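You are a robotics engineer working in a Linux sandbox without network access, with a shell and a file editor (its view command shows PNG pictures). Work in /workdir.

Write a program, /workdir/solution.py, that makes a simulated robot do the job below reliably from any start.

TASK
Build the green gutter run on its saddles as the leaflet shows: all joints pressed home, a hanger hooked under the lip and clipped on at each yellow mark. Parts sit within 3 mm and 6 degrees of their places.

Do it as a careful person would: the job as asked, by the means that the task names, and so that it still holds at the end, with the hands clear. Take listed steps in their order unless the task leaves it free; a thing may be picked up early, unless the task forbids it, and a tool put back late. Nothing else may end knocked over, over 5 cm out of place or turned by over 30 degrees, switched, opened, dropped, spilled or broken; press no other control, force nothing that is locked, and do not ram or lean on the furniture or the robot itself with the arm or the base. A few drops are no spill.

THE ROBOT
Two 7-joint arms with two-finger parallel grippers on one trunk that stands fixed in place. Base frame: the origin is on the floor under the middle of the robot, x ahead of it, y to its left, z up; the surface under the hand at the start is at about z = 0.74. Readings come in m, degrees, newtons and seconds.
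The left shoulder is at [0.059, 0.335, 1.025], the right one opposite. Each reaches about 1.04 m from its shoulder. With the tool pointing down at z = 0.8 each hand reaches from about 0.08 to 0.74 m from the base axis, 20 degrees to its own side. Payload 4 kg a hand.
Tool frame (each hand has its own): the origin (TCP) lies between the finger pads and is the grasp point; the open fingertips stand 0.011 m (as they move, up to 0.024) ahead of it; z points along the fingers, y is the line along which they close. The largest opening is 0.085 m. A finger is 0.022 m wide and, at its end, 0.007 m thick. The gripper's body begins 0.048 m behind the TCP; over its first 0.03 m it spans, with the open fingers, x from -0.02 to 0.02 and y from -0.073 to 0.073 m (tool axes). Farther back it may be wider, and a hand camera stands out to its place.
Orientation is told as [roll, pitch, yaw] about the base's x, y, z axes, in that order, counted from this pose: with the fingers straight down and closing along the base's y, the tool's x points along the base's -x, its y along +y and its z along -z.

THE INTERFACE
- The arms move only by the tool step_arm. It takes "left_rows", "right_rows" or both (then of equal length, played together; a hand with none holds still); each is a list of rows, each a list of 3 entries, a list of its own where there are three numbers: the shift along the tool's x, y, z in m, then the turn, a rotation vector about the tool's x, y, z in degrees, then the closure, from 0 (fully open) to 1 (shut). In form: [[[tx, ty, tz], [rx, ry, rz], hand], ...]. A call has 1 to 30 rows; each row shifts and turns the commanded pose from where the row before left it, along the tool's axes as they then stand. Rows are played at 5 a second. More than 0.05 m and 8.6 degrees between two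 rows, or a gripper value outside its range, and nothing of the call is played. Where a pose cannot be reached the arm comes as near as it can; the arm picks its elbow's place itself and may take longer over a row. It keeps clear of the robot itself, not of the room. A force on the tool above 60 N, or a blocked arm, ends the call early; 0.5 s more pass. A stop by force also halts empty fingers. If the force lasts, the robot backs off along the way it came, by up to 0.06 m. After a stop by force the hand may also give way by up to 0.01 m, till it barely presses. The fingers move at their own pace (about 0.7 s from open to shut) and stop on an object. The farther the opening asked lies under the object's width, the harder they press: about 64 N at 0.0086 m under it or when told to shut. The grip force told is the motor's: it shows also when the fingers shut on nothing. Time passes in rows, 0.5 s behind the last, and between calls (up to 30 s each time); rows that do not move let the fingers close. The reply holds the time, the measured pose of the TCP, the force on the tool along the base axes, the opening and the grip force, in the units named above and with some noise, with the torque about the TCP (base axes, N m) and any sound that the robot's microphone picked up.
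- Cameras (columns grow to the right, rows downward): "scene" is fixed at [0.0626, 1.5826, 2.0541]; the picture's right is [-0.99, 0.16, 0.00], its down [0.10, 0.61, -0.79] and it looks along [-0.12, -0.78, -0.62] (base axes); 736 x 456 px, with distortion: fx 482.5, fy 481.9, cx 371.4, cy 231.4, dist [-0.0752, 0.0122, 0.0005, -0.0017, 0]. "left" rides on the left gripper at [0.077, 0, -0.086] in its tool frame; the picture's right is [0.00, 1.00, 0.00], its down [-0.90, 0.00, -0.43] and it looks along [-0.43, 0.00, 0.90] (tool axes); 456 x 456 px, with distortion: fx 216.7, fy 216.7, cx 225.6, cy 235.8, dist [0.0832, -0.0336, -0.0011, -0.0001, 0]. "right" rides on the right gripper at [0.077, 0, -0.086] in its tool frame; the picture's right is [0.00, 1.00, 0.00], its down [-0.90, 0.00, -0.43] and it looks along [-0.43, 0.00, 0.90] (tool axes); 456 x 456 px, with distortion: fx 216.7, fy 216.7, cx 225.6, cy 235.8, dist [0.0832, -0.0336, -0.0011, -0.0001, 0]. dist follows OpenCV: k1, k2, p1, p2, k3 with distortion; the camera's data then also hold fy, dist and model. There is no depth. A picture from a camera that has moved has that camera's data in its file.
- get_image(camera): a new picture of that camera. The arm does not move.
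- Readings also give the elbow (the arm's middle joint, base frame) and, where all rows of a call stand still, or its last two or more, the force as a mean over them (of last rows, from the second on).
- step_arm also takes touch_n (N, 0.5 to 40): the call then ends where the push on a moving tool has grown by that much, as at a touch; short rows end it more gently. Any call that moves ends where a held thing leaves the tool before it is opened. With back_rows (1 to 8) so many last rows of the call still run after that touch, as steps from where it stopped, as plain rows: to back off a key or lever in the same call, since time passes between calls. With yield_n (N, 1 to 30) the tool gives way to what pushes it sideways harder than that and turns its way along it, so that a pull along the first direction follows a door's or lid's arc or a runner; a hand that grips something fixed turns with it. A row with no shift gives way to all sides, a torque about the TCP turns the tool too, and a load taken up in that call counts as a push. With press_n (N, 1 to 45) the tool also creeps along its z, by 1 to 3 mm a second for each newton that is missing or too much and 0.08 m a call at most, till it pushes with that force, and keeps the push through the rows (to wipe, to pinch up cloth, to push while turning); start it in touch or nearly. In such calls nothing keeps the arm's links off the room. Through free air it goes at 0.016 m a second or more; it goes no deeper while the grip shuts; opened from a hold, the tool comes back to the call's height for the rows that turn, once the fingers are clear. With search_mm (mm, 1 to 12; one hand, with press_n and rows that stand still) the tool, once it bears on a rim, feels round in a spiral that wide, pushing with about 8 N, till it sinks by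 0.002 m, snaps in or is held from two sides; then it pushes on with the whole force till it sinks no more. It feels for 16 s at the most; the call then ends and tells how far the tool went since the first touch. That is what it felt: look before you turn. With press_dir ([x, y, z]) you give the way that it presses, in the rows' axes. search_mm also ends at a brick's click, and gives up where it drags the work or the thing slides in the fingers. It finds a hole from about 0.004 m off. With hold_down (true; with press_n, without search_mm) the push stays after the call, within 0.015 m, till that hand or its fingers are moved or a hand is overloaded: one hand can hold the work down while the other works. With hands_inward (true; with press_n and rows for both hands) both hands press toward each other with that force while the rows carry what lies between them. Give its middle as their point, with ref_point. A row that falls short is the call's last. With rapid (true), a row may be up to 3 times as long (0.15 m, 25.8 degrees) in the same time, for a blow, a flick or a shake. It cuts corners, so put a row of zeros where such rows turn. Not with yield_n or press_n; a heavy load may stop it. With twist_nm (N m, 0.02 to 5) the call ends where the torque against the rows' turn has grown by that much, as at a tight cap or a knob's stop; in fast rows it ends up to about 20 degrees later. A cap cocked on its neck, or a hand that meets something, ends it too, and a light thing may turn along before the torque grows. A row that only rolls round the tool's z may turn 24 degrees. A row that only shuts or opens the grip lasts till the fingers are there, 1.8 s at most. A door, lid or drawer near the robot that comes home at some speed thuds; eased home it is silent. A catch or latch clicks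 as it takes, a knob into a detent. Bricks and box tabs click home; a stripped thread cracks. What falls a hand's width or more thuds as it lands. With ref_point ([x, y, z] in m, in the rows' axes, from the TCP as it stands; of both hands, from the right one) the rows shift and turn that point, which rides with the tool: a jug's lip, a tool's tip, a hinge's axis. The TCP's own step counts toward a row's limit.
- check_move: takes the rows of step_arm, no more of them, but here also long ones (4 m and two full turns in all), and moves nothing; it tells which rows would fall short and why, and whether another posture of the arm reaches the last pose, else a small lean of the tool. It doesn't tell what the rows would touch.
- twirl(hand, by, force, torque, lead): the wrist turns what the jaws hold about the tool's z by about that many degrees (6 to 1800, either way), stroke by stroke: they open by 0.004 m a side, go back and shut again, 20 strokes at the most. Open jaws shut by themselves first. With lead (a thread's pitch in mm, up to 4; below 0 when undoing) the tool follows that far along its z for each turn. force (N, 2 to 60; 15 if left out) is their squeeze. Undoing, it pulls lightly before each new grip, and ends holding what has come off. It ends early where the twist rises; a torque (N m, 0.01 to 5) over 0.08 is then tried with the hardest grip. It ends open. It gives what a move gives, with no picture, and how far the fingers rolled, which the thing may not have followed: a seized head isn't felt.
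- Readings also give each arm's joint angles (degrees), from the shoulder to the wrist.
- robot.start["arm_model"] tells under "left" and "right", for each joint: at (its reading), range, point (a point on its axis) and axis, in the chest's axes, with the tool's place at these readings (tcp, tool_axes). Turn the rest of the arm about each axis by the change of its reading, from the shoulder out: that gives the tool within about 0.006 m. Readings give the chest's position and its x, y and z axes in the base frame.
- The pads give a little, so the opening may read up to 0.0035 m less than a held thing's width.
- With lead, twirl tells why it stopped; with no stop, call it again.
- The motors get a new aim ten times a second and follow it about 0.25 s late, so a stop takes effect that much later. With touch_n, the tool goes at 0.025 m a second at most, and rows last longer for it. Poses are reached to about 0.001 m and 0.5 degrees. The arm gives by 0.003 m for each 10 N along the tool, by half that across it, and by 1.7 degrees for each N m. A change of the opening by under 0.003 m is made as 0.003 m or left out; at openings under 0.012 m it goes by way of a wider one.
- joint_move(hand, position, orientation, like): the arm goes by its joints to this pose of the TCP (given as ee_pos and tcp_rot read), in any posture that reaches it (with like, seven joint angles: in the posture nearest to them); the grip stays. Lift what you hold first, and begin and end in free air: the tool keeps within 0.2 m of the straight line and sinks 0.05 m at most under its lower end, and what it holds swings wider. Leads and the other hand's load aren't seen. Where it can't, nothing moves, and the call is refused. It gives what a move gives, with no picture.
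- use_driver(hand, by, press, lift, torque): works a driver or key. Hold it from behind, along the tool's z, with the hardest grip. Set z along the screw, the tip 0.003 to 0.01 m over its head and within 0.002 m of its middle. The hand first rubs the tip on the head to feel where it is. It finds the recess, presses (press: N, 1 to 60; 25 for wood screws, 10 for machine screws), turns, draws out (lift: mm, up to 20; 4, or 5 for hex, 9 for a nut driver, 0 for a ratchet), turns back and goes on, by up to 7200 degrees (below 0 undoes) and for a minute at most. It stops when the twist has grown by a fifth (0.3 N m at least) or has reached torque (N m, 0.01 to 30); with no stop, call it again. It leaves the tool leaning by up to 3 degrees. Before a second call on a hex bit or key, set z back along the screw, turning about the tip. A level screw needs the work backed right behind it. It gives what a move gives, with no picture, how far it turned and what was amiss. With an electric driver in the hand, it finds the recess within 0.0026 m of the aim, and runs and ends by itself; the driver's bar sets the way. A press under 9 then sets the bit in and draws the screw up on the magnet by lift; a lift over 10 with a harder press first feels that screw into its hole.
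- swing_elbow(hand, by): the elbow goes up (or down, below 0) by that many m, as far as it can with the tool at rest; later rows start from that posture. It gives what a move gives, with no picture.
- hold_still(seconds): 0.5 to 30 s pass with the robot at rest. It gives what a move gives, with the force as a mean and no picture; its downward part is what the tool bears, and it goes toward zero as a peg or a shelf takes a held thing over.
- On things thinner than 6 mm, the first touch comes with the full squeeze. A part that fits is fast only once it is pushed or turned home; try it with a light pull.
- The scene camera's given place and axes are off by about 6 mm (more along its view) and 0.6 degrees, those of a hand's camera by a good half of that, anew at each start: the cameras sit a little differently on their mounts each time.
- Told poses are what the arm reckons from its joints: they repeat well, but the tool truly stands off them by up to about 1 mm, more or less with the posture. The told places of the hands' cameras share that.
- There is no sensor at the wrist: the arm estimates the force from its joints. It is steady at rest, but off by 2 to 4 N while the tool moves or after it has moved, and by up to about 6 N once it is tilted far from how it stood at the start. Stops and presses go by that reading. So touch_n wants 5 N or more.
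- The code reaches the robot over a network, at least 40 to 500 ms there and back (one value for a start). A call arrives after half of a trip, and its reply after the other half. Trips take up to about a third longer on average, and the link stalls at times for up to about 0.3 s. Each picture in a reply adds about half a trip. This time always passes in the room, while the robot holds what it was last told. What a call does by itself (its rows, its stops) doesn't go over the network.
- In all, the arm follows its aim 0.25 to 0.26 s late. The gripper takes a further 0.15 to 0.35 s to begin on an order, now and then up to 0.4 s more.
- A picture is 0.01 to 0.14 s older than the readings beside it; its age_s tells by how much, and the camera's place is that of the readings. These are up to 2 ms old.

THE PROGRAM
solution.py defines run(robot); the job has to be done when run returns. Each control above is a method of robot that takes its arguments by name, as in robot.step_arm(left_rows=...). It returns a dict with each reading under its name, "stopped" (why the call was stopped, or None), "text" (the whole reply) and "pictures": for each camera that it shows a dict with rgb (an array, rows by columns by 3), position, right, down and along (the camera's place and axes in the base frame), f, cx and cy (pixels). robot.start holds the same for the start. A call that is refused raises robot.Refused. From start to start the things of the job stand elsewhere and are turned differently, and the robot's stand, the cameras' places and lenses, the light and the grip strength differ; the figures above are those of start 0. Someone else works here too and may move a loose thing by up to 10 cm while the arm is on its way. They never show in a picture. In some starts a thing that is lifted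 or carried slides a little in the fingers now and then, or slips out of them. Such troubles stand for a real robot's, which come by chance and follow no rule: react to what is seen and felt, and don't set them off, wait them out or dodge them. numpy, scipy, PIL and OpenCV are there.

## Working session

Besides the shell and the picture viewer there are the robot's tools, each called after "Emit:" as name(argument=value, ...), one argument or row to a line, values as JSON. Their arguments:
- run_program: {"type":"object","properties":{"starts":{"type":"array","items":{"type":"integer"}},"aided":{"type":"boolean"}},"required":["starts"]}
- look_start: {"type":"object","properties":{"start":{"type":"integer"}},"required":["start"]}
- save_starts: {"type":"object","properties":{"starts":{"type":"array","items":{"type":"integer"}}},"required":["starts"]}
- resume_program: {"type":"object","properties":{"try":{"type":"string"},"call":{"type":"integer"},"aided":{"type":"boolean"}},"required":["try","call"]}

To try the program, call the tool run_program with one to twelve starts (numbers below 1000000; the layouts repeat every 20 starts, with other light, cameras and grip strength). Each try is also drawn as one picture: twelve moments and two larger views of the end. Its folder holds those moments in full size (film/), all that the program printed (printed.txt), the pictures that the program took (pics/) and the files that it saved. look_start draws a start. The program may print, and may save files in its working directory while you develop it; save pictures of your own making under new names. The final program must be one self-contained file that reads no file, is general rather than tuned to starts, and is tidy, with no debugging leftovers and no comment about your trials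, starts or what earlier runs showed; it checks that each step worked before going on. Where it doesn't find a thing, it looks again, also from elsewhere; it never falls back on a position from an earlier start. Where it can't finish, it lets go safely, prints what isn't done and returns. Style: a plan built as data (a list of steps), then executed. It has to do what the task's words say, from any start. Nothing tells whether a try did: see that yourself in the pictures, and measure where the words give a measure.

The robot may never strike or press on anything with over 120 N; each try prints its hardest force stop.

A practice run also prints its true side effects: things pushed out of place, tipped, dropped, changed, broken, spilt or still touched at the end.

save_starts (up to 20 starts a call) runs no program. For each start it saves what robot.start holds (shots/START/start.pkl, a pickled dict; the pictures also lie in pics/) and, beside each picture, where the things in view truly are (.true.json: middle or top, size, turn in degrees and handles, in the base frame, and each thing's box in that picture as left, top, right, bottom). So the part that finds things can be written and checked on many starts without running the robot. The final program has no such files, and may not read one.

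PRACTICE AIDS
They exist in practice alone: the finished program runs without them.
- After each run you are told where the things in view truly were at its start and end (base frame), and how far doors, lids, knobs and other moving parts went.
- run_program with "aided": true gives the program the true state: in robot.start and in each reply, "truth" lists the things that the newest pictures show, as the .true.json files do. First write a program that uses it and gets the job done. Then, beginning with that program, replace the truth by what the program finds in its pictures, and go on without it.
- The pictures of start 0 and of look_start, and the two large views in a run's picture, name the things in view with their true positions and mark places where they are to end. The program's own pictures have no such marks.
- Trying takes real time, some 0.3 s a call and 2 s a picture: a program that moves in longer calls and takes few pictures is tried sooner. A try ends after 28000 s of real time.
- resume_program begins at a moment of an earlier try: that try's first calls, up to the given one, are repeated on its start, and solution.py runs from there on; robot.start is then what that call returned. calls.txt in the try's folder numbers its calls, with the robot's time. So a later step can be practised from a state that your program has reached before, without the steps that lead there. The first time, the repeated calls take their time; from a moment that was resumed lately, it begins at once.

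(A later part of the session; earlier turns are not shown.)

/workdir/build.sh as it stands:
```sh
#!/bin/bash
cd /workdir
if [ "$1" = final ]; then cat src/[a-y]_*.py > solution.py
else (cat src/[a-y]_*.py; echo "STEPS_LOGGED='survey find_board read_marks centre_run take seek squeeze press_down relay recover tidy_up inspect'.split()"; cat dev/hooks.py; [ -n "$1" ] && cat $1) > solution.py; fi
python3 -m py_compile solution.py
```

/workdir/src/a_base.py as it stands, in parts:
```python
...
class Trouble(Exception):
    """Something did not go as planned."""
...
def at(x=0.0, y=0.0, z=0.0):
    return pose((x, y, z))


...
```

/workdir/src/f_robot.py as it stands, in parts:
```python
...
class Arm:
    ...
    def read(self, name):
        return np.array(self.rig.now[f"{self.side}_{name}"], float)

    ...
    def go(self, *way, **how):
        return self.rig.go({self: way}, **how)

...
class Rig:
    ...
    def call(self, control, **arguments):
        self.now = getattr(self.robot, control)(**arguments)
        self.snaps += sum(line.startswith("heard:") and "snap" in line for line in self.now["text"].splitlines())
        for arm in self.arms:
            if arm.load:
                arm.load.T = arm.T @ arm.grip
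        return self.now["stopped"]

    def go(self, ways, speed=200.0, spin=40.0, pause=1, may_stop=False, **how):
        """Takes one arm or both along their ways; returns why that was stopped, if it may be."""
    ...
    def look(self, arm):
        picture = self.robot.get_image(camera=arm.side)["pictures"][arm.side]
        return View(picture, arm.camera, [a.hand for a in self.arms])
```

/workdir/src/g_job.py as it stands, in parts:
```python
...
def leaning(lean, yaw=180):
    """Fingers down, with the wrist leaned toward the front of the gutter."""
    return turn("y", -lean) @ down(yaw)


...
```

```bash
cd /workdir; cat src/g_job.py
```

```text
# ---------------------------------------------------------------- the parts and their grips

BOARD_TOP = -36.0  # in the long gutter's frame
SEEN = 0.3  # the share of a thing's edges that must agree with a picture


@dataclass
class Grip:
    tool: np.ndarray  # the tool's pose in the part's frame
    opening: float  # on the way in
    shut: float = 0.0  # what is asked of the jaws to hold it
    width: float = 2.0  # what they then read


def leaning(lean, yaw=180):
    """Fingers down, with the wrist leaned toward the front of the gutter."""
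    return turn("y", -lean) @ down(yaw)


class Part(Thing):
    def __init__(self, name, shape, grips, seat=None):
        super().__init__(name, shape)
        self.grips, self.seat = grips, seat  # seat: its place in the long gutter's frame


def kit():
    """The parts that are to be put on the long gutter."""
    hanger_grips = [Grip(at(x, 0, 29) @ leaning(lean), opening, width=21.5)
                    for opening in (40, 32) for x in (5, 12, -2) for lean in (15, 10, 20, 25, 30, 5)]
    parts = [
        Part("joiner", joiner_shape(), [Grip(at(-65.3, -13.5, 94.5) @ down(270), 18)], at(y=-161)),
        Part("short gutter", gutter_shape(DIMS[1]), [Grip(at(62.5, y, 70) @ down(270), 18) for y in (0, -15, 15)], at(y=-257)),
        *(Part("hanger", hanger_shape(), hanger_grips) for _ in range(3)),
        Part("outlet", outlet_shape(), [Grip(at(z=41) @ leaning(lean), 74, 50, 57) for lean in (10, 15, 20, 5)], at(*HOLE[:2], -27.5)),
        Part("strainer", strainer_shape(), [Grip(at(z=58) @ leaning(lean), 74, 53, 54) for lean in (10, 0, 20)], at(*HOLE[:2], -15.5)),
        Part("left cap", cap_shape(-1), [Grip(at(15, -1, 70) @ leaning(lean), 20) for lean in (0, 10)], at(y=162.2)),
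        Part("right cap", cap_shape(1), [Grip(at(15, 1, 70) @ leaning(lean), 20) for lean in (0, 10)], at(y=-354))]
    return parts


# Places looked at first, for each hand: a spot on the board, the tool's lean about x and y, and its yaw.
SURVEY = [(((-90, 220), (0, 0, 90)), ((-90, -200), (0, 0, 90))),
          (((-110, 220), (0, -12, 180)), ((-110, -200), (0, 15, 180))),
          (((-70, 300), (0, 0, 270)), ((-90, -200), (25, 0, 270))),
          (((-110, 40), (20, 0, 270)), ((-90, -400), (0, 0, 270))),
          (((-110, 40), (0, 12, 180)), ((-110, -400), (0, -12, 180))),
          (((-110, 40), (-25, 0, 90)), ((-90, -400), (-25, 0, 90)))]


class Bench:
    """What is known of the things on the board, and the ways to look at them and to move among them."""

    def __init__(self, robot):
        self.rig = Rig(robot)
        self.left, self.right = self.rig.arms
        self.board, self.long = Thing("board", board_shape()), Thing("long gutter", gutter_shape(DIMS[0], HOLE))
        self.parts, self.run, self.marks = kit(), [self.long], []  # run: all that is joined together

    @property
    def things(self):
        return [thing for thing in (self.board, self.long, *self.parts) if thing.T is not None]

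    def without(self, *things):
        return [thing for thing in self.things if thing not in things]

    def named(self, name):
        return next(part for part in self.parts if part.name == name)

    # ---- moving

    def way(self, arm, goal, margin=None):
        """Up, across and down to a tool pose, no higher than the things under the way call for."""
        margin = margin or (6 if arm.load else 20)
        relief = Relief(self.without(arm.load), margin)
        points = hand_shape(round(arm.width)).cloud
        if arm.load:
            points = np.r_[points, apply(arm.grip, arm.load.shape.cloud)]
        a, b, ways = stance(arm.aim), stance(goal), []
        for corners in ([], [np.r_[a[0], b[1:]]], [np.r_[b[0], a[1:]]]):
            stances, height = [a, *corners, b], max(a[2], b[2])
            for p, q in zip(stances, stances[1:]):
                for s in np.linspace(p, q, int(np.linalg.norm((q - p) * (1, 1, 0, 2, 2, 2)) / 6) + 2):
                    height = max(height, s[2] + margin - relief.room(apply(from_stance(s), points)))
            ways.append((height + 8 * len(corners), [from_stance(np.r_[s[:2], height, s[3:]]) for s in stances]))
        poses = [arm.aim, *min(ways, key=lambda entry: entry[0])[1], goal]
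        return [T for last, T in zip(poses, poses[1:]) if max(apart(last, T)) > 0.5] or [goal]

    def travel(self, arm, goal, margin=None):
        """Takes a hand to a tool pose, after the other hand has made room."""
        other = self.right if arm is self.left else self.left
        if not other.load and other not in self.posted and arm.sign * (goal[1, 3] - other.T[1, 3]) < 300:
            self.park(other)
        arm.go(*self.way(arm, goal, margin), speed=150 if arm.load else 220)
        arm.aim = arm.T
        if apart(arm.T, goal)[0] > 6:
            raise Trouble(f"the {arm.side} hand does not reach its place")

    def park(self, arm):
        x, y, z = self.board.T[:3, 3]
        arm.go(*self.way(arm, at(430, y - 100 + arm.sign * 450, z + 250) @ down(180)), speed=220)
        arm.aim = arm.T

    # ---- looking

    def viewpoint(self, arm, spot, lean_and_yaw, distance=265):
        """The tool pose from which the camera has this spot in the middle of its clear field."""
        turned, relief = from_stance(np.r_[0, 0, 0, lean_and_yaw]), Relief(self.things, 20)
        for far in range(distance, distance + 150, 15):
            T = pose(spot) @ turned @ at(*(-EYE - far * vec(-0.15, 0, 0.99)))
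            if arm.stretch(T) > 275 and relief.room(apply(T, hand_shape(85).cloud)) > 15:
                break
        return T

    def find_board(self):
        views = [View(self.rig.now["pictures"][arm.side], Camera(), [arm.hand]) for arm in self.rig.arms]
        for arm in self.rig.arms:
            self.rig.call("joint_move", hand=arm.side, position=[0.5, arm.sign * 0.22, 1.1], orientation=[0, -28, 180],
                          like=[0, 15, 0, 85, 0, 80, 0])
            arm.aim = arm.T
        for shift in (0, 170, -170):
            if shift:
                self.rig.go({arm: [at(500, arm.sign * 220 + shift, 1140) @ leaning(28)] for arm in self.rig.arms})
            views += [self.rig.look(arm) for arm in self.rig.arms]
            if Search(views, [], vec(250, -550, 780), vec(900, 650, 890), 5).find([self.long, self.board], 788) > SEEN:
                return
        raise Trouble("the long gutter is not in sight")

    def survey(self):
        self.posted = []
        self.find_board()
        views = {arm: [] for arm in self.rig.arms}
        for stations in SURVEY:
            self.rig.go({arm: [self.viewpoint(arm, apply(self.board.T, (*spot, BOARD_TOP)), attitude, 280)]
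                         for arm, (spot, attitude) in zip(views, stations)}, pause=2)
            for arm in views:
                views[arm].append(self.rig.look(arm))
        xs, ys = np.meshgrid(np.arange(BOARD[0] + 6, BOARD[1] - 6), np.arange(BOARD[2] + 6, BOARD[3] - 6), indexing="ij")
        grid = apply(self.board.T, np.stack([xs, ys, np.full_like(xs, BOARD_TOP)], -1))
        self.level = np.mean([calibrate(arm.camera, views[arm], grid, grid[..., 2].mean()) for arm in views])
        views = sum(views.values(), [])
        heading = np.degrees(np.arctan2(self.board.T[1, 0], self.board.T[0, 0]))
        self.board.T = self.long.T = at(*self.board.T[:2, 3], self.level - BOARD_TOP) @ turn("z", heading)
        fit([self.long, self.board], views, [], vec(5, 5, 0.1, 0.02, 0.02, 2))
        fit([self.board], views, self.things, vec(2, 2, 0.1, 0.02, 0.02, 0.5))
        if self.track_run(views) < SEEN:
            raise Trouble("the long gutter is not where it seemed to be")
        self.home = inv(self.board.T) @ self.long.T
        for name, slot in (("left cap", 274), ("right cap", -473)):
            cap = self.named(name)
            cap.T = self.board.T @ at(2, slot, -31.8)
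            if fit([cap], views, self.things, vec(4, 2, 1, 3, 1, 2)) < SEEN:
                cap.T = None
        search = self.search(views, self.things)
        for part in self.parts:
            if part.T is None:
                if search.find([part], self.level) > 0.4:
                    search.strike_out(part)
                else:
                    part.T = None
        self.marks = yellow_marks(self.long, views, self.without(self.long))

    def search(self, views, known, middle=None):
        if middle is None:
            points = apply(self.board.T, self.board.shape.cloud)
            return Search(views, known, points.min(axis=0) - (30, 30, 0), points.max(axis=0) + (30, 30, 60))
        return Search(views, known, np.r_[middle[:2] - 190, self.level - 15], np.r_[middle[:2] + 190, self.level + 160])

    def track_run(self, views):
        """Corrects where the run lies."""
        before = [thing.T for thing in self.run]
        agree = fit(self.run, views, self.things, vec(2, 2.5, 0.4, 0.1, 1, 0.4), self.long.T @ at(20, -80, 0))
        if agree < SEEN:
            for thing, T in zip(self.run, before):
                thing.T = T
        return agree

    def sight(self, arm):
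        """Looks at what a hand holds, which may have slid down in the fingers, and at the run."""
        view, part = self.rig.look(arm), arm.load
        starts = [[at(z=-slide) @ part.T] for slide in (0, 4, 8, 13)]
        agree = best_fit([part], starts, [view], self.things, vec(2.5, 0.4, 2.5, 0.7, 3, 0.7), frame=arm.T)
        if agree < 0.2:
            raise Trouble(f"the {part.name} is not seen in the hand")
        arm.grip = inv(arm.T) @ part.T
        self.track_run([view])

    def seek(self, part, upright=False):
        """Looks for a part around where it was, then all over the board."""
        places = [] if part.T is None else [part.middle]
        places += [apply(self.board.T, (-70, y, 0)) for y in (250, 30, -200, -420)]
        part.T = None
        for place in places:
            arm = self.left if place[1] > 0 else self.right
            arm.jaws(OPEN)
            views = []
            for attitude in ((15, 0, 270), (0, -10, 180), (-15, 0, 90)):
                self.travel(arm, self.viewpoint(arm, np.r_[place[:2], self.level], attitude))
                views.append(self.rig.look(arm))
            self.track_run(views)
            search = self.search(views, self.things, place)
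            if search.find([part], self.level) > 0.45 or search.find([part]) > 0.4:
                return
            part.T = None
        raise Trouble(f"the {part.name} is not in sight")

    # ---- taking and carrying

    def choose(self, parts, arms, places):
        """A part, hand and grip with room to take the part and reach to bring it to these places on the run."""
        options = []
        for part in parts:
            relief = Relief(self.without(part), 2)
            for rank, grip in enumerate(part.grips):
                base = part.T
                if part.shape.round:
                    base = upright_like(part.T, self.long.T)
                T = base @ grip.tool
                room = min(relief.room(apply(T, hand_shape(round(w)).cloud)) for w in (grip.opening, grip.width))
                for arm in arms:
                    poses = [T, at(z=60) @ T, *(self.long.T @ place @ grip.tool for place in places)]
                    if room > 2 and all(map(arm.reaches, poses)):
                        options.append((rank + max(map(arm.stretch, poses)) / 30, part, arm, grip, base))
        if not options:
            raise Trouble(f"there is no way to take the {parts[0].name}")
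        _, part, arm, grip, part.T = min(options, key=lambda option: option[0])
        return part, arm, grip

    def take(self, parts, arms, places):
        """Takes one of these parts so that it can be brought to these places; returns the hand that has it."""
        for _ in range(4):
            for part in parts:
                if part.T is None:
                    self.seek(part)
            part, arm, grip = self.choose(parts, arms, places)
            arm.jaws(OPEN)
            T = part.T @ grip.tool
            lift = max(45, 15 - Relief(self.things, 8).room(apply(T, hand_shape(85).cloud)))
            self.travel(arm, at(z=lift) @ T)
            before = part.T
            if fit([part], [self.rig.look(arm)], self.things, vec(4, 4, 0.5, 0.5, 0.5, 4), reaches=(9, 5, 3, 2)) < SEEN:
                part.T = before
                self.seek(part)
            elif part.shape.gap(before, part.T) < 5:
                break
        else:
            raise Trouble(f"the {part.name} does not stay in its place")
        if part.shape.round:
            part.T = upright_like(part.T, self.long.T)
        T = part.T @ grip.tool
        arm.jaws(grip.opening)
        arm.settle(at(z=lift) @ T, speed=40)
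        if arm.go(T, touch_n=14, may_stop=True):
            raise Trouble(f"the fingers met something at the {part.name}")
        arm.jaws(grip.shut)
        if abs(arm.width - grip.width) > 3.5:
            raise Trouble(f"the fingers missed the {part.name}")
        arm.load, arm.grip, arm.opening = part, inv(grip.tool), grip.opening
        return arm

    def tool_for(self, arm, place):
        """The tool pose that has the held part at this place in the long gutter's frame."""
        return self.long.T @ place @ inv(arm.grip)

    def bring(self, arm, place):
        """Carries the held part to a place by the run, and sets it there by sight."""
        self.travel(arm, self.tool_for(arm, place))
        self.aim_at(arm, place)

    def aim_at(self, arm, place):
        for _ in range(3):
            self.sight(arm)
            off = arm.load.shape.gap(arm.load.T, self.long.T @ place)
            arm.aim = arm.T
            arm.settle(self.tool_for(arm, place), speed=30, spin=10)
            if off < 3:
                break
        arm.tare()

    def let_go(self, arm, opening=None):
        arm.load = None
        arm.jaws(opening or arm.opening)

    def withdraw(self, arm, by=70):
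        arm.aim = arm.T
        arm.go(arm.aim @ at(z=-by), speed=100)


def upright_like(T, other):
    """A round part's pose, spun about its axis to face the same way as the other pose."""
    x = inv(T)[:3, :3] @ other[:3, 0]
    return T @ turn("z", np.degrees(np.arctan2(x[1], x[0])))
```

```bash
cd /workdir; cat src/h_steps.py dev/hooks.py
```

```text
# ---------------------------------------------------------------- the steps

SIDE = 19.5  # from the TCP to the flat side of the open gripper
HARDEST = 50.0


def hanger_place(y, x, z, tilt):
    """A hanger whose heel, the foot of its hook, is at this place, with its back end raised by the tilt."""
    return at(x, y, z) @ turn("y", -tilt) @ at(58.5, 0, -6)


class Job(Bench):

    def along(self, arm, by):
        """The arm's aim, shifted along the run."""
        return at(*(by * self.long.T[:3, 1])) @ arm.aim

    def push_of(self, arm):
        """How hard a hand pushes along the run toward the other."""
        return arm.sign * arm.force @ self.long.T[:3, 1]

    def end_post(self, arm, yaw, end, gap):
        """Where the side of an open gripper stands square before an end of the run."""
        return self.long.T @ at(8, end + arm.sign * (SIDE + gap), -5) @ down(yaw)

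    def stand_by(self, arm, yaw, end):
        arm.jaws(OPEN)
        self.travel(arm, at(z=125) @ self.end_post(arm, yaw, end, 9))
        self.track_run([self.rig.look(arm)])
        post = self.end_post(arm, yaw, end, 9)
        arm.go(at(z=125) @ post, at(z=30) @ post, speed=100)
        if arm.go(post, touch_n=14, may_stop=True):
            raise Trouble("something is in the way at the gutter's end")
        arm.tare()
        self.posted.append(arm)

    def squeeze(self, share=1.0):
        """Both hands press toward each other, harder and harder, until a joint snaps.

        With a share under 1, the right hand takes only that much of the push and a saddle the rest."""
        snaps = self.rig.snaps
        for want in np.arange(5, HARDEST + 12, 4.0).clip(None, HARDEST):
            pushes = vec(self.push_of(self.left), self.push_of(self.right))
            steps = want * vec(1, share) - (pushes if share < 1 else pushes.mean())
            ways = {arm: [self.along(arm, -arm.sign * step)] for arm, step in zip(self.rig.arms, (0.7 * steps).clip(-3, 4))}
            if self.rig.go(ways, speed=15, pause=2, may_stop=True) or self.rig.snaps > snaps:
                break
        self.rig.go({arm: [arm.T] for arm in self.rig.arms}, speed=40, pause=2, may_stop=True)
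        return self.rig.snaps > snaps

    def press_down(self, arm, most, step=4.0):
        """Presses straight down until a snap or this force."""
        snaps = self.rig.snaps
        for _ in range(int(45 / step)):
            if arm.go(at(z=-step) @ arm.aim, speed=25, may_stop=True) or self.rig.snaps > snaps or arm.force[2] > most:
                break
        arm.go(arm.T, speed=40, may_stop=True)
        return self.rig.snaps > snaps

    def shift_run(self, to):
        move = to @ inv(self.long.T)
        for thing in self.run:
            thing.T = move @ thing.T

    def joined(self, part):
        part.T = self.long.T @ part.seat
        self.run.append(part)

    def clear_hands(self):
        self.posted = []
        self.rig.go({arm: [at(z=max(0, self.level + 175 - arm.T[2, 3])) @ arm.aim] for arm in self.rig.arms}, speed=150)

    def put_joiner(self):
        joiner, left, right = self.named("joiner"), self.left, self.right
        self.stand_by(left, 90, DIMS[0])
        self.take([joiner], [right], [joiner.seat])
        self.bring(right, at(y=-38) @ joiner.seat)
        left.go(self.end_post(left, 90, DIMS[0], 0), speed=20)
        right.go(self.tool_for(right, joiner.seat), speed=20)
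        start = self.long.T
        slide = (-238 + DIMS[2]) - (inv(self.board.T) @ start @ joiner.seat)[1, 3] + 4
        self.rig.go({arm: [self.along(arm, slide)] for arm in self.rig.arms}, speed=30, pause=2)
        if not self.squeeze(0.53):
            raise Trouble("the joiner does not snap")
        self.joined(joiner)
        right.load = None
        self.rig.go({left: [self.end_post(left, 90, DIMS[0], 9)], right: [self.tool_for(right, joiner.seat)]}, speed=30)
        self.let_go(right)
        self.clear_hands()

    def put_short(self):
        short, left, right = self.named("short gutter"), self.left, self.right
        self.stand_by(left, 90, DIMS[0])
        self.take([short], [right], [short.seat])
        self.bring(right, at(0, -38, 1.5) @ short.seat)
        left.go(self.end_post(left, 90, DIMS[0], 0), speed=20)
        right.go(self.tool_for(right, at(0, -2, 0.5) @ short.seat), speed=20)
        self.let_go(right)
        self.withdraw(right)
        end = short.seat[1, 3] - DIMS[1] - 2
        self.stand_by(right, 270, end)
        right.go(self.end_post(right, 270, end, 0), speed=20)
        if not self.squeeze():
            raise Trouble("the short gutter does not snap")
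        self.joined(short)
        self.rig.go({arm: [self.along(arm, arm.sign * 10)] for arm in self.rig.arms}, speed=30)
        self.clear_hands()

    def read_marks(self):
        short, right = self.named("short gutter"), self.right
        self.travel(right, self.viewpoint(right, apply(short.T, (40, 0, 0)), (0, -35, 180), 220))
        views = [self.rig.look(right)]
        self.track_run(views)
        self.marks = sorted(self.marks + [short.seat[1, 3] + y for y in yellow_marks(short, views, self.without(short))])
        if len(self.marks) != 3:
            raise Trouble("the three yellow marks are not found")

    def put_hanger(self, number):
        y = self.marks[number]
        way = [hanger_place(y, *point) for point in ((-30, 110, 30), (-36, 64, 30), (-47, 63.5, 30), (-52, 65.5, 30), (-56.5, 67.5, 22),
                                                     (-59, 67.5, 15), (-58, 67.5, 8), (-55, 67, 4), (-54, 67, 0))]
        loose = [part for part in self.parts if part.name == "hanger" and part not in self.run]
        arm = self.take(loose, self.rig.arms, [way[0], way[-1]])
        hanger = arm.load
        hanger.seat = hanger_place(y, -54.5, 67, 0)
        self.bring(arm, way[0])
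        arm.go(self.tool_for(arm, way[1]), speed=60)
        self.aim_at(arm, way[1])
        arm.go(*(self.tool_for(arm, place) for place in way[2:4]), speed=20, pause=0)
        self.sight(arm)
        arm.go(*(self.tool_for(arm, place) for place in way[3:]), speed=20, spin=10, pause=0)
        self.press_down(arm, 28, 5)
        self.let_go(arm)
        self.withdraw(arm)
        self.joined(hanger)
        self.verify(arm, hanger)

    def verify(self, arm, part):
        arm.jaws(OPEN)
        views = [self.rig.look(arm)]
        self.track_run(views)
        fit([part], views, self.things, vec(2, 2, 2, 2, 3, 2))

    def put_outlet(self):
        outlet = self.named("outlet")
        arm = self.take([outlet], self.rig.arms, [outlet.seat])
        self.travel(arm, self.tool_for(arm, at(z=125) @ outlet.seat))
        self.aim_at(arm, at(z=90) @ outlet.seat)
        arm.go(self.tool_for(arm, at(z=40) @ outlet.seat), speed=60)
        self.aim_at(arm, at(z=35) @ outlet.seat)
        arm.go(self.tool_for(arm, at(z=8) @ outlet.seat), speed=20)
        self.let_go(arm, 66)
        self.joined(outlet)
        over = outlet.T @ at(z=33 + fingertip(44)) @ down(180)
        arm.go(at(z=18) @ over, speed=60)
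        arm.jaws(44)
        arm.tare()
        arm.go(over, speed=25)
        if not self.press_down(arm, HARDEST):
            raise Trouble("the outlet does not snap")
        self.withdraw(arm, 100)
        self.verify(arm, outlet)

    def put_strainer(self):
        strainer = self.named("strainer")
        arm = self.take([strainer], self.rig.arms, [strainer.seat])
        self.travel(arm, self.tool_for(arm, at(z=115) @ strainer.seat))
        self.aim_at(arm, at(z=70) @ strainer.seat)
        self.aim_at(arm, at(z=28) @ strainer.seat)
        arm.go(self.tool_for(arm, at(z=2) @ strainer.seat), speed=20)
        self.press_down(arm, 15, 3)
        self.let_go(arm, 68)
        self.joined(strainer)
        self.withdraw(arm)
        self.verify(arm, strainer)

    def hold(self, arm, part):
        """Takes hold of a cap that is on the run."""
        grip = part.grips[0]
        arm.jaws(grip.opening)
        self.travel(arm, at(z=60) @ part.T @ grip.tool)
        self.track_run([self.rig.look(arm)])
        arm.go(at(z=60) @ part.T @ grip.tool, part.T @ grip.tool, speed=60)
        arm.jaws(0)
        arm.tare()
        self.posted.append(arm)

    def put_cap(self, side):
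        arm, other = self.rig.arms if side == "left" else self.rig.arms[::-1]
        cap, end = self.named(f"{side} cap"), self.named("short gutter").seat[1, 3] - DIMS[1]
        if side == "left":
            self.stand_by(other, 90, end)
            other.go(self.end_post(other, 90, end, 0), speed=20)
        else:
            self.hold(other, self.named("left cap"))
        self.take([cap], [arm], [cap.seat])
        self.bring(arm, at(y=arm.sign * 22) @ cap.seat)
        arm.go(self.tool_for(arm, cap.seat), speed=20)
        if not self.squeeze():
            raise Trouble(f"the {cap.name} does not snap")
        self.joined(cap)
        self.let_go(arm)
        if side == "left":
            other.go(self.along(other, -10), speed=30)
        else:
            other.jaws(20)
        self.clear_hands()

    def centre_run(self):
        for arm in self.rig.arms:
            self.hold(arm, self.named(f"{arm.side} cap"))
        move = self.board.T @ self.home @ inv(self.long.T)
        self.rig.go({arm: [move @ arm.aim] for arm in self.rig.arms}, speed=10, pause=2)
        self.shift_run(self.board.T @ self.home)
        for arm in self.rig.arms:
            arm.jaws(20)
        self.clear_hands()


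PLAN = [("survey", ()), ("put_joiner", ()), ("put_short", ()), ("read_marks", ()), ("put_hanger", (0,)), ("put_hanger", (1,)),
        ("put_hanger", (2,)), ("put_outlet", ()), ("put_strainer", ()), ("put_cap", ("left",)), ("put_cap", ("right",)), ("centre_run", ())]


def run(robot):
    job = Job(robot)
    for name, arguments in PLAN:
        try:
            getattr(job, name)(*arguments)
        except Trouble as trouble:
            print("not done:", name, arguments, trouble)
            return


# ================= DEV HOOKS
import pickle,time,os,traceback
np.set_printoptions(suppress=True,precision=1,linewidth=200)
_log=open('log.txt','w',buffering=1)
def log(*a): print(*a,file=_log)
class D: n=0; job=None; truth=None; pic=0; G=np.zeros(3); t0=time.time(); depth=0
_NAMES={'long gutter':'long','short gutter':'short','left cap':'left-hand','right cap':'right-hand'}
def _truth(t):
    if not D.truth or t.name=='board': return ''
    c=[u for u in D.truth if _NAMES.get(t.name,t.name) in u['name']]
    if not c: return ''
    p=apply(t.T,t.shape.cloud); m=t.middle; u=min(c,key=lambda u:np.linalg.norm(np.array(u['centre'])*1000-m))
    return f"err{m-np.array(u['centre'])*1000} y{u.get('yaw')} t{u.get('tilt')}"
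def _pose(t): return f"{t.name} {t.middle-D.G} {Rot.from_matrix(t.T[:3,:3]).as_euler('xyz',degrees=True)}"
_call=Rig.call
def call(self,control,**k):
    r=_call(self,control,**k); D.n+=1; l=self.now
    s=' '.join(x for x in l['text'].split('\n') if x.startswith('heard') or 'reach' in x)
    out=f"#{D.n} [{l['clock']:.0f}]"
    for a in self.arms:
        if f'{a.side}_rows' in k or k.get('hand')==a.side:
            st=stance(a.T); out+=f" {a.side[0].upper()}{st[:3]-D.G}{st[3:]} F{a.force.round().astype(int)} w{a.width:.1f} d{apart(a.T,a.aim)[0]:.1f}"
    log(out,(r or '')[:90],s[:70]); return r
Rig.call=call
def look(self,arm):
    r=self.robot.get_image(camera=arm.side); D.n+=1; D.truth=r.get('truth'); pic=r['pictures'][arm.side]
    v=View(pic,arm.camera,[a.hand for a in self.arms]); v.n=D.n; j=D.job
    pickle.dump(dict(pic={k:(cv2.imencode('.png',x)[1] if k=='rgb' else x) for k,x in pic.items()},side=arm.side,truth=D.truth,hands=[(a.T,a.width) for a in self.arms],error=arm.camera.error,wood=arm.camera.wood,
        things=[(t.name,t.T) for t in j.things],load=[j.things.index(a.load) if a.load in j.things else None for a in self.arms],run=[j.things.index(t) for t in j.run if t in j.things]),open(f'v{D.n:03d}.pkl','wb'))
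    log(f"#{D.n} look {arm.side}"); return v
Rig.look=look
def _wrapfit(f,name):
    def g(things,*a,**k):
        D.depth+=1; before=things[0].T
        try: r=f(things,*a,**k)
        finally: D.depth-=1
        if not D.depth:
            t=things[0]; mv='' if before is None else f"moved{t.middle-apply(before,t.shape.middle)}"
            log(f"     {name} {r:.2f} n{getattr(fit0,'n',0) or getattr(globals()['fit'],'n',0)} {getattr(globals()['best_fit'],'all','') if name=='best' else ''} {_pose(t)} {mv} {_truth(t)}")
        return r
    return g
fit0=fit; fit=_wrapfit(fit,'fit'); best_fit=_wrapfit(best_fit,'best')
_init=Bench.__init__
def init(self,robot): D.job=self; _init(self,robot)
Bench.__init__=init
def _wrapstep(cls,name):
    f=getattr(cls,name)
    def g(self,*a,**k):
        log(f"--- {name} {[getattr(x,'name',getattr(x,'side',x)) for x in a if not isinstance(x,(list,tuple,np.ndarray))]} real {time.time()-D.t0:.0f}")
        try: r=f(self,*a,**k)
        except Exception as e:
            log('!!!',name,type(e).__name__,e if isinstance(e,Trouble) else traceback.format_exc()); raise
        if name=='find_board': D.G=np.r_[np.round(self.long.T[:2,3]/10)*10,788]
        if name in('survey','read_marks'): log('marks',np.array(self.marks),'level',self.level,[a.camera.error for a in self.rig.arms])
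        return r
    setattr(cls,name,g)
for _n in dir(Job):
    if _n.startswith('put_') or _n in STEPS_LOGGED: _wrapstep(Job,_n)
```

```bash
cd /workdir; python3 - <<'E'
p='src/g_job.py'; s=open(p).read()
old=s[s.index("        for arm in self.rig.arms:\n            self.rig.call(\"joint_move\""):s.index("            views += [self.rig.look(arm) for arm in self.rig.arms]")]
new='''        for arm in self.rig.arms:
            self.unwind(arm)
        for shift in (0, 170, -170):
            self.rig.go({arm: [at(500, arm.sign * 220 + shift, 1120) @ leaning(28)] for arm in self.rig.arms})
'''
s=s.replace(old,new)
s=s.replace('''    def park(self, arm):''','''    def unwind(self, arm):
        """Brings an arm to the posture in which its wrist can turn the tool freely both ways."""
        for x, y, z, lean in ((0.55, 0.22, 1.1, 15), (0.45, 0.3, 1.08, 0), (0.5, 0.35, 1.15, 0), (0.55, 0.4, 1.05, 10)):
            try:
                self.rig.call("joint_move", hand=arm.side, position=[x, arm.sign * y, z], orientation=[0, -lean, 180],
                              like=[0, 15, 0, 85, 0, 80, 0])
            except self.rig.robot.Refused:
                continue
            arm.aim = arm.T
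            return
        raise Trouble(f"the {arm.side} arm finds no way to its working posture")

    def park(self, arm):''')
open(p,'w').write(s)
E
./build.sh; grep -n "joint_move" -r dev/*.py | head
```

```text
dev/base.py:66:        b.last=b.r.joint_move(hand=h,position=[0.45,sg*0.3,1.08],orientation=[0,0,180],like=[0,15,0,85,0,80,0]); print(b.last[h+'_joint angles'])
dev/dbg.py:23:        rig.call('joint_move',hand=a.side,position=[0.45,sg*0.3,1.08],orientation=[0,0,180],like=[0,15,0,85,0,80,0]); a.sync()
dev/e33.py:12:        rig.call('joint_move',hand=a.side,position=[0.55,sg*0.22,1.1],orientation=[0,-15,180],like=[0,15,0,85,0,80,0]); a.sync(); show(a)
```

Emit:
run_program(
  starts=[21],
  aided=true,
)

```text
start 21: the program ran to its end; ended at 345 s after 198 calls; force stops 0; side effects: none; picture: runs/047_start21/film.png
truly, at the start (base frame, m): long green gutter middle [0.571, 0.2, 0.833], turned -90.0 degrees; hidden hanger middle [0.373, 0.203, 0.773], turned -107.0 degrees; hidden hanger middle [0.407, 0.115, 0.773], turned -90.0 degrees; hidden hanger middle [0.388, 0.031, 0.773], turned -112.0 degrees; wire leaf strainer middle [0.41, 0.39, 0.789], turned 90.0 degrees; green slip joiner middle [0.407, -0.056, 0.799], turned 0.0 degrees; short green gutter middle [0.407, -0.23, 0.797], turned 0.0 degrees; green left-hand end cap middle [0.572, 0.467, 0.8], turned -180.0 degrees; green right-hand end cap middle [0.572, -0.265, 0.8], turned 0.0 degrees; drop outlet middle [0.416, 0.312, 0.768], turned 71.0 degrees; clip middle [0.434, 0.185, 0.774], turned to -6.0 degrees (shut -6.0, open 25.0); gutter kit board middle [0.5, 0.1, 0.768], turned -90.0 degrees
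truly, at the end (base frame, m): long green gutter middle [0.572, 0.201, 0.833], turned -90.0 degrees; hidden hanger middle [0.574, 0.315, 0.881], turned -90.0 degrees; hidden hanger middle [0.582, -0.061, 0.857], turned -90.0 degrees; hidden hanger middle [0.582, 0.124, 0.857], turned -90.0 degrees; wire leaf strainer middle [0.41, 0.39, 0.789], turned 90.0 degrees; green slip joiner middle [0.571, 0.04, 0.831], turned 0.0 degrees; short green gutter middle [0.571, -0.056, 0.833], turned 0.0 degrees; green left-hand end cap middle [0.572, 0.467, 0.8], turned 180.0 degrees; green right-hand end cap middle [0.572, -0.265, 0.8], turned 0.0 degrees; drop outlet middle [0.416, 0.312, 0.768], turned 71.0 degrees; clip middle [0.636, 0.315, 0.895], turned to -6.0 degrees (shut -6.0, open 25.0); gutter kit board middle [0.5, 0.1, 0.768], turned -90.0 degrees; gutter leaflet middle [0.848, 0.221, 0.873], turned -78.0 degrees; folded crew t-shirt middle [0.699, -0.514, 0.769], turned -89.0 degrees; folded crew t-shirt middle [0.716, -0.509, 0.749], turned -91.0 degrees
truly, parts that move: clip turns from -6 (shut) to 25 (open) degrees: -6 at the start, -6 to -6 on the way, -6 at the end; clip turns from -6 (shut) to 25 (open) degrees: -6 at the start, -6 to -6 on the way, -6 at the end; clip turns from -6 (shut) to 25 (open) degrees: -6 at the start, -6 to -6 on the way, -6 at the end; clip turns from -6 (shut) to 25 (open) degrees: -6 at the start, -6 to -6 on the way, -6 at the end; clip turns from -6 (shut) to 25 (open) degrees: -6 at the start, -6 to -6 on the way, -6 at the end; clip turns from -6 (shut) to 25 (open) degrees: -6 at the start, -6 to -6 on the way, -6 at the end; clip turns from -6 (shut) to 25 (open) degrees: -6 at the start, -6 to -6 on the way, -6 at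 the end; clip turns from -6 (shut) to 25 (open) degrees: -6 at the start, -6 to -6 on the way, -6 at the end
not done: put_outlet () there is no way to take the outlet
```

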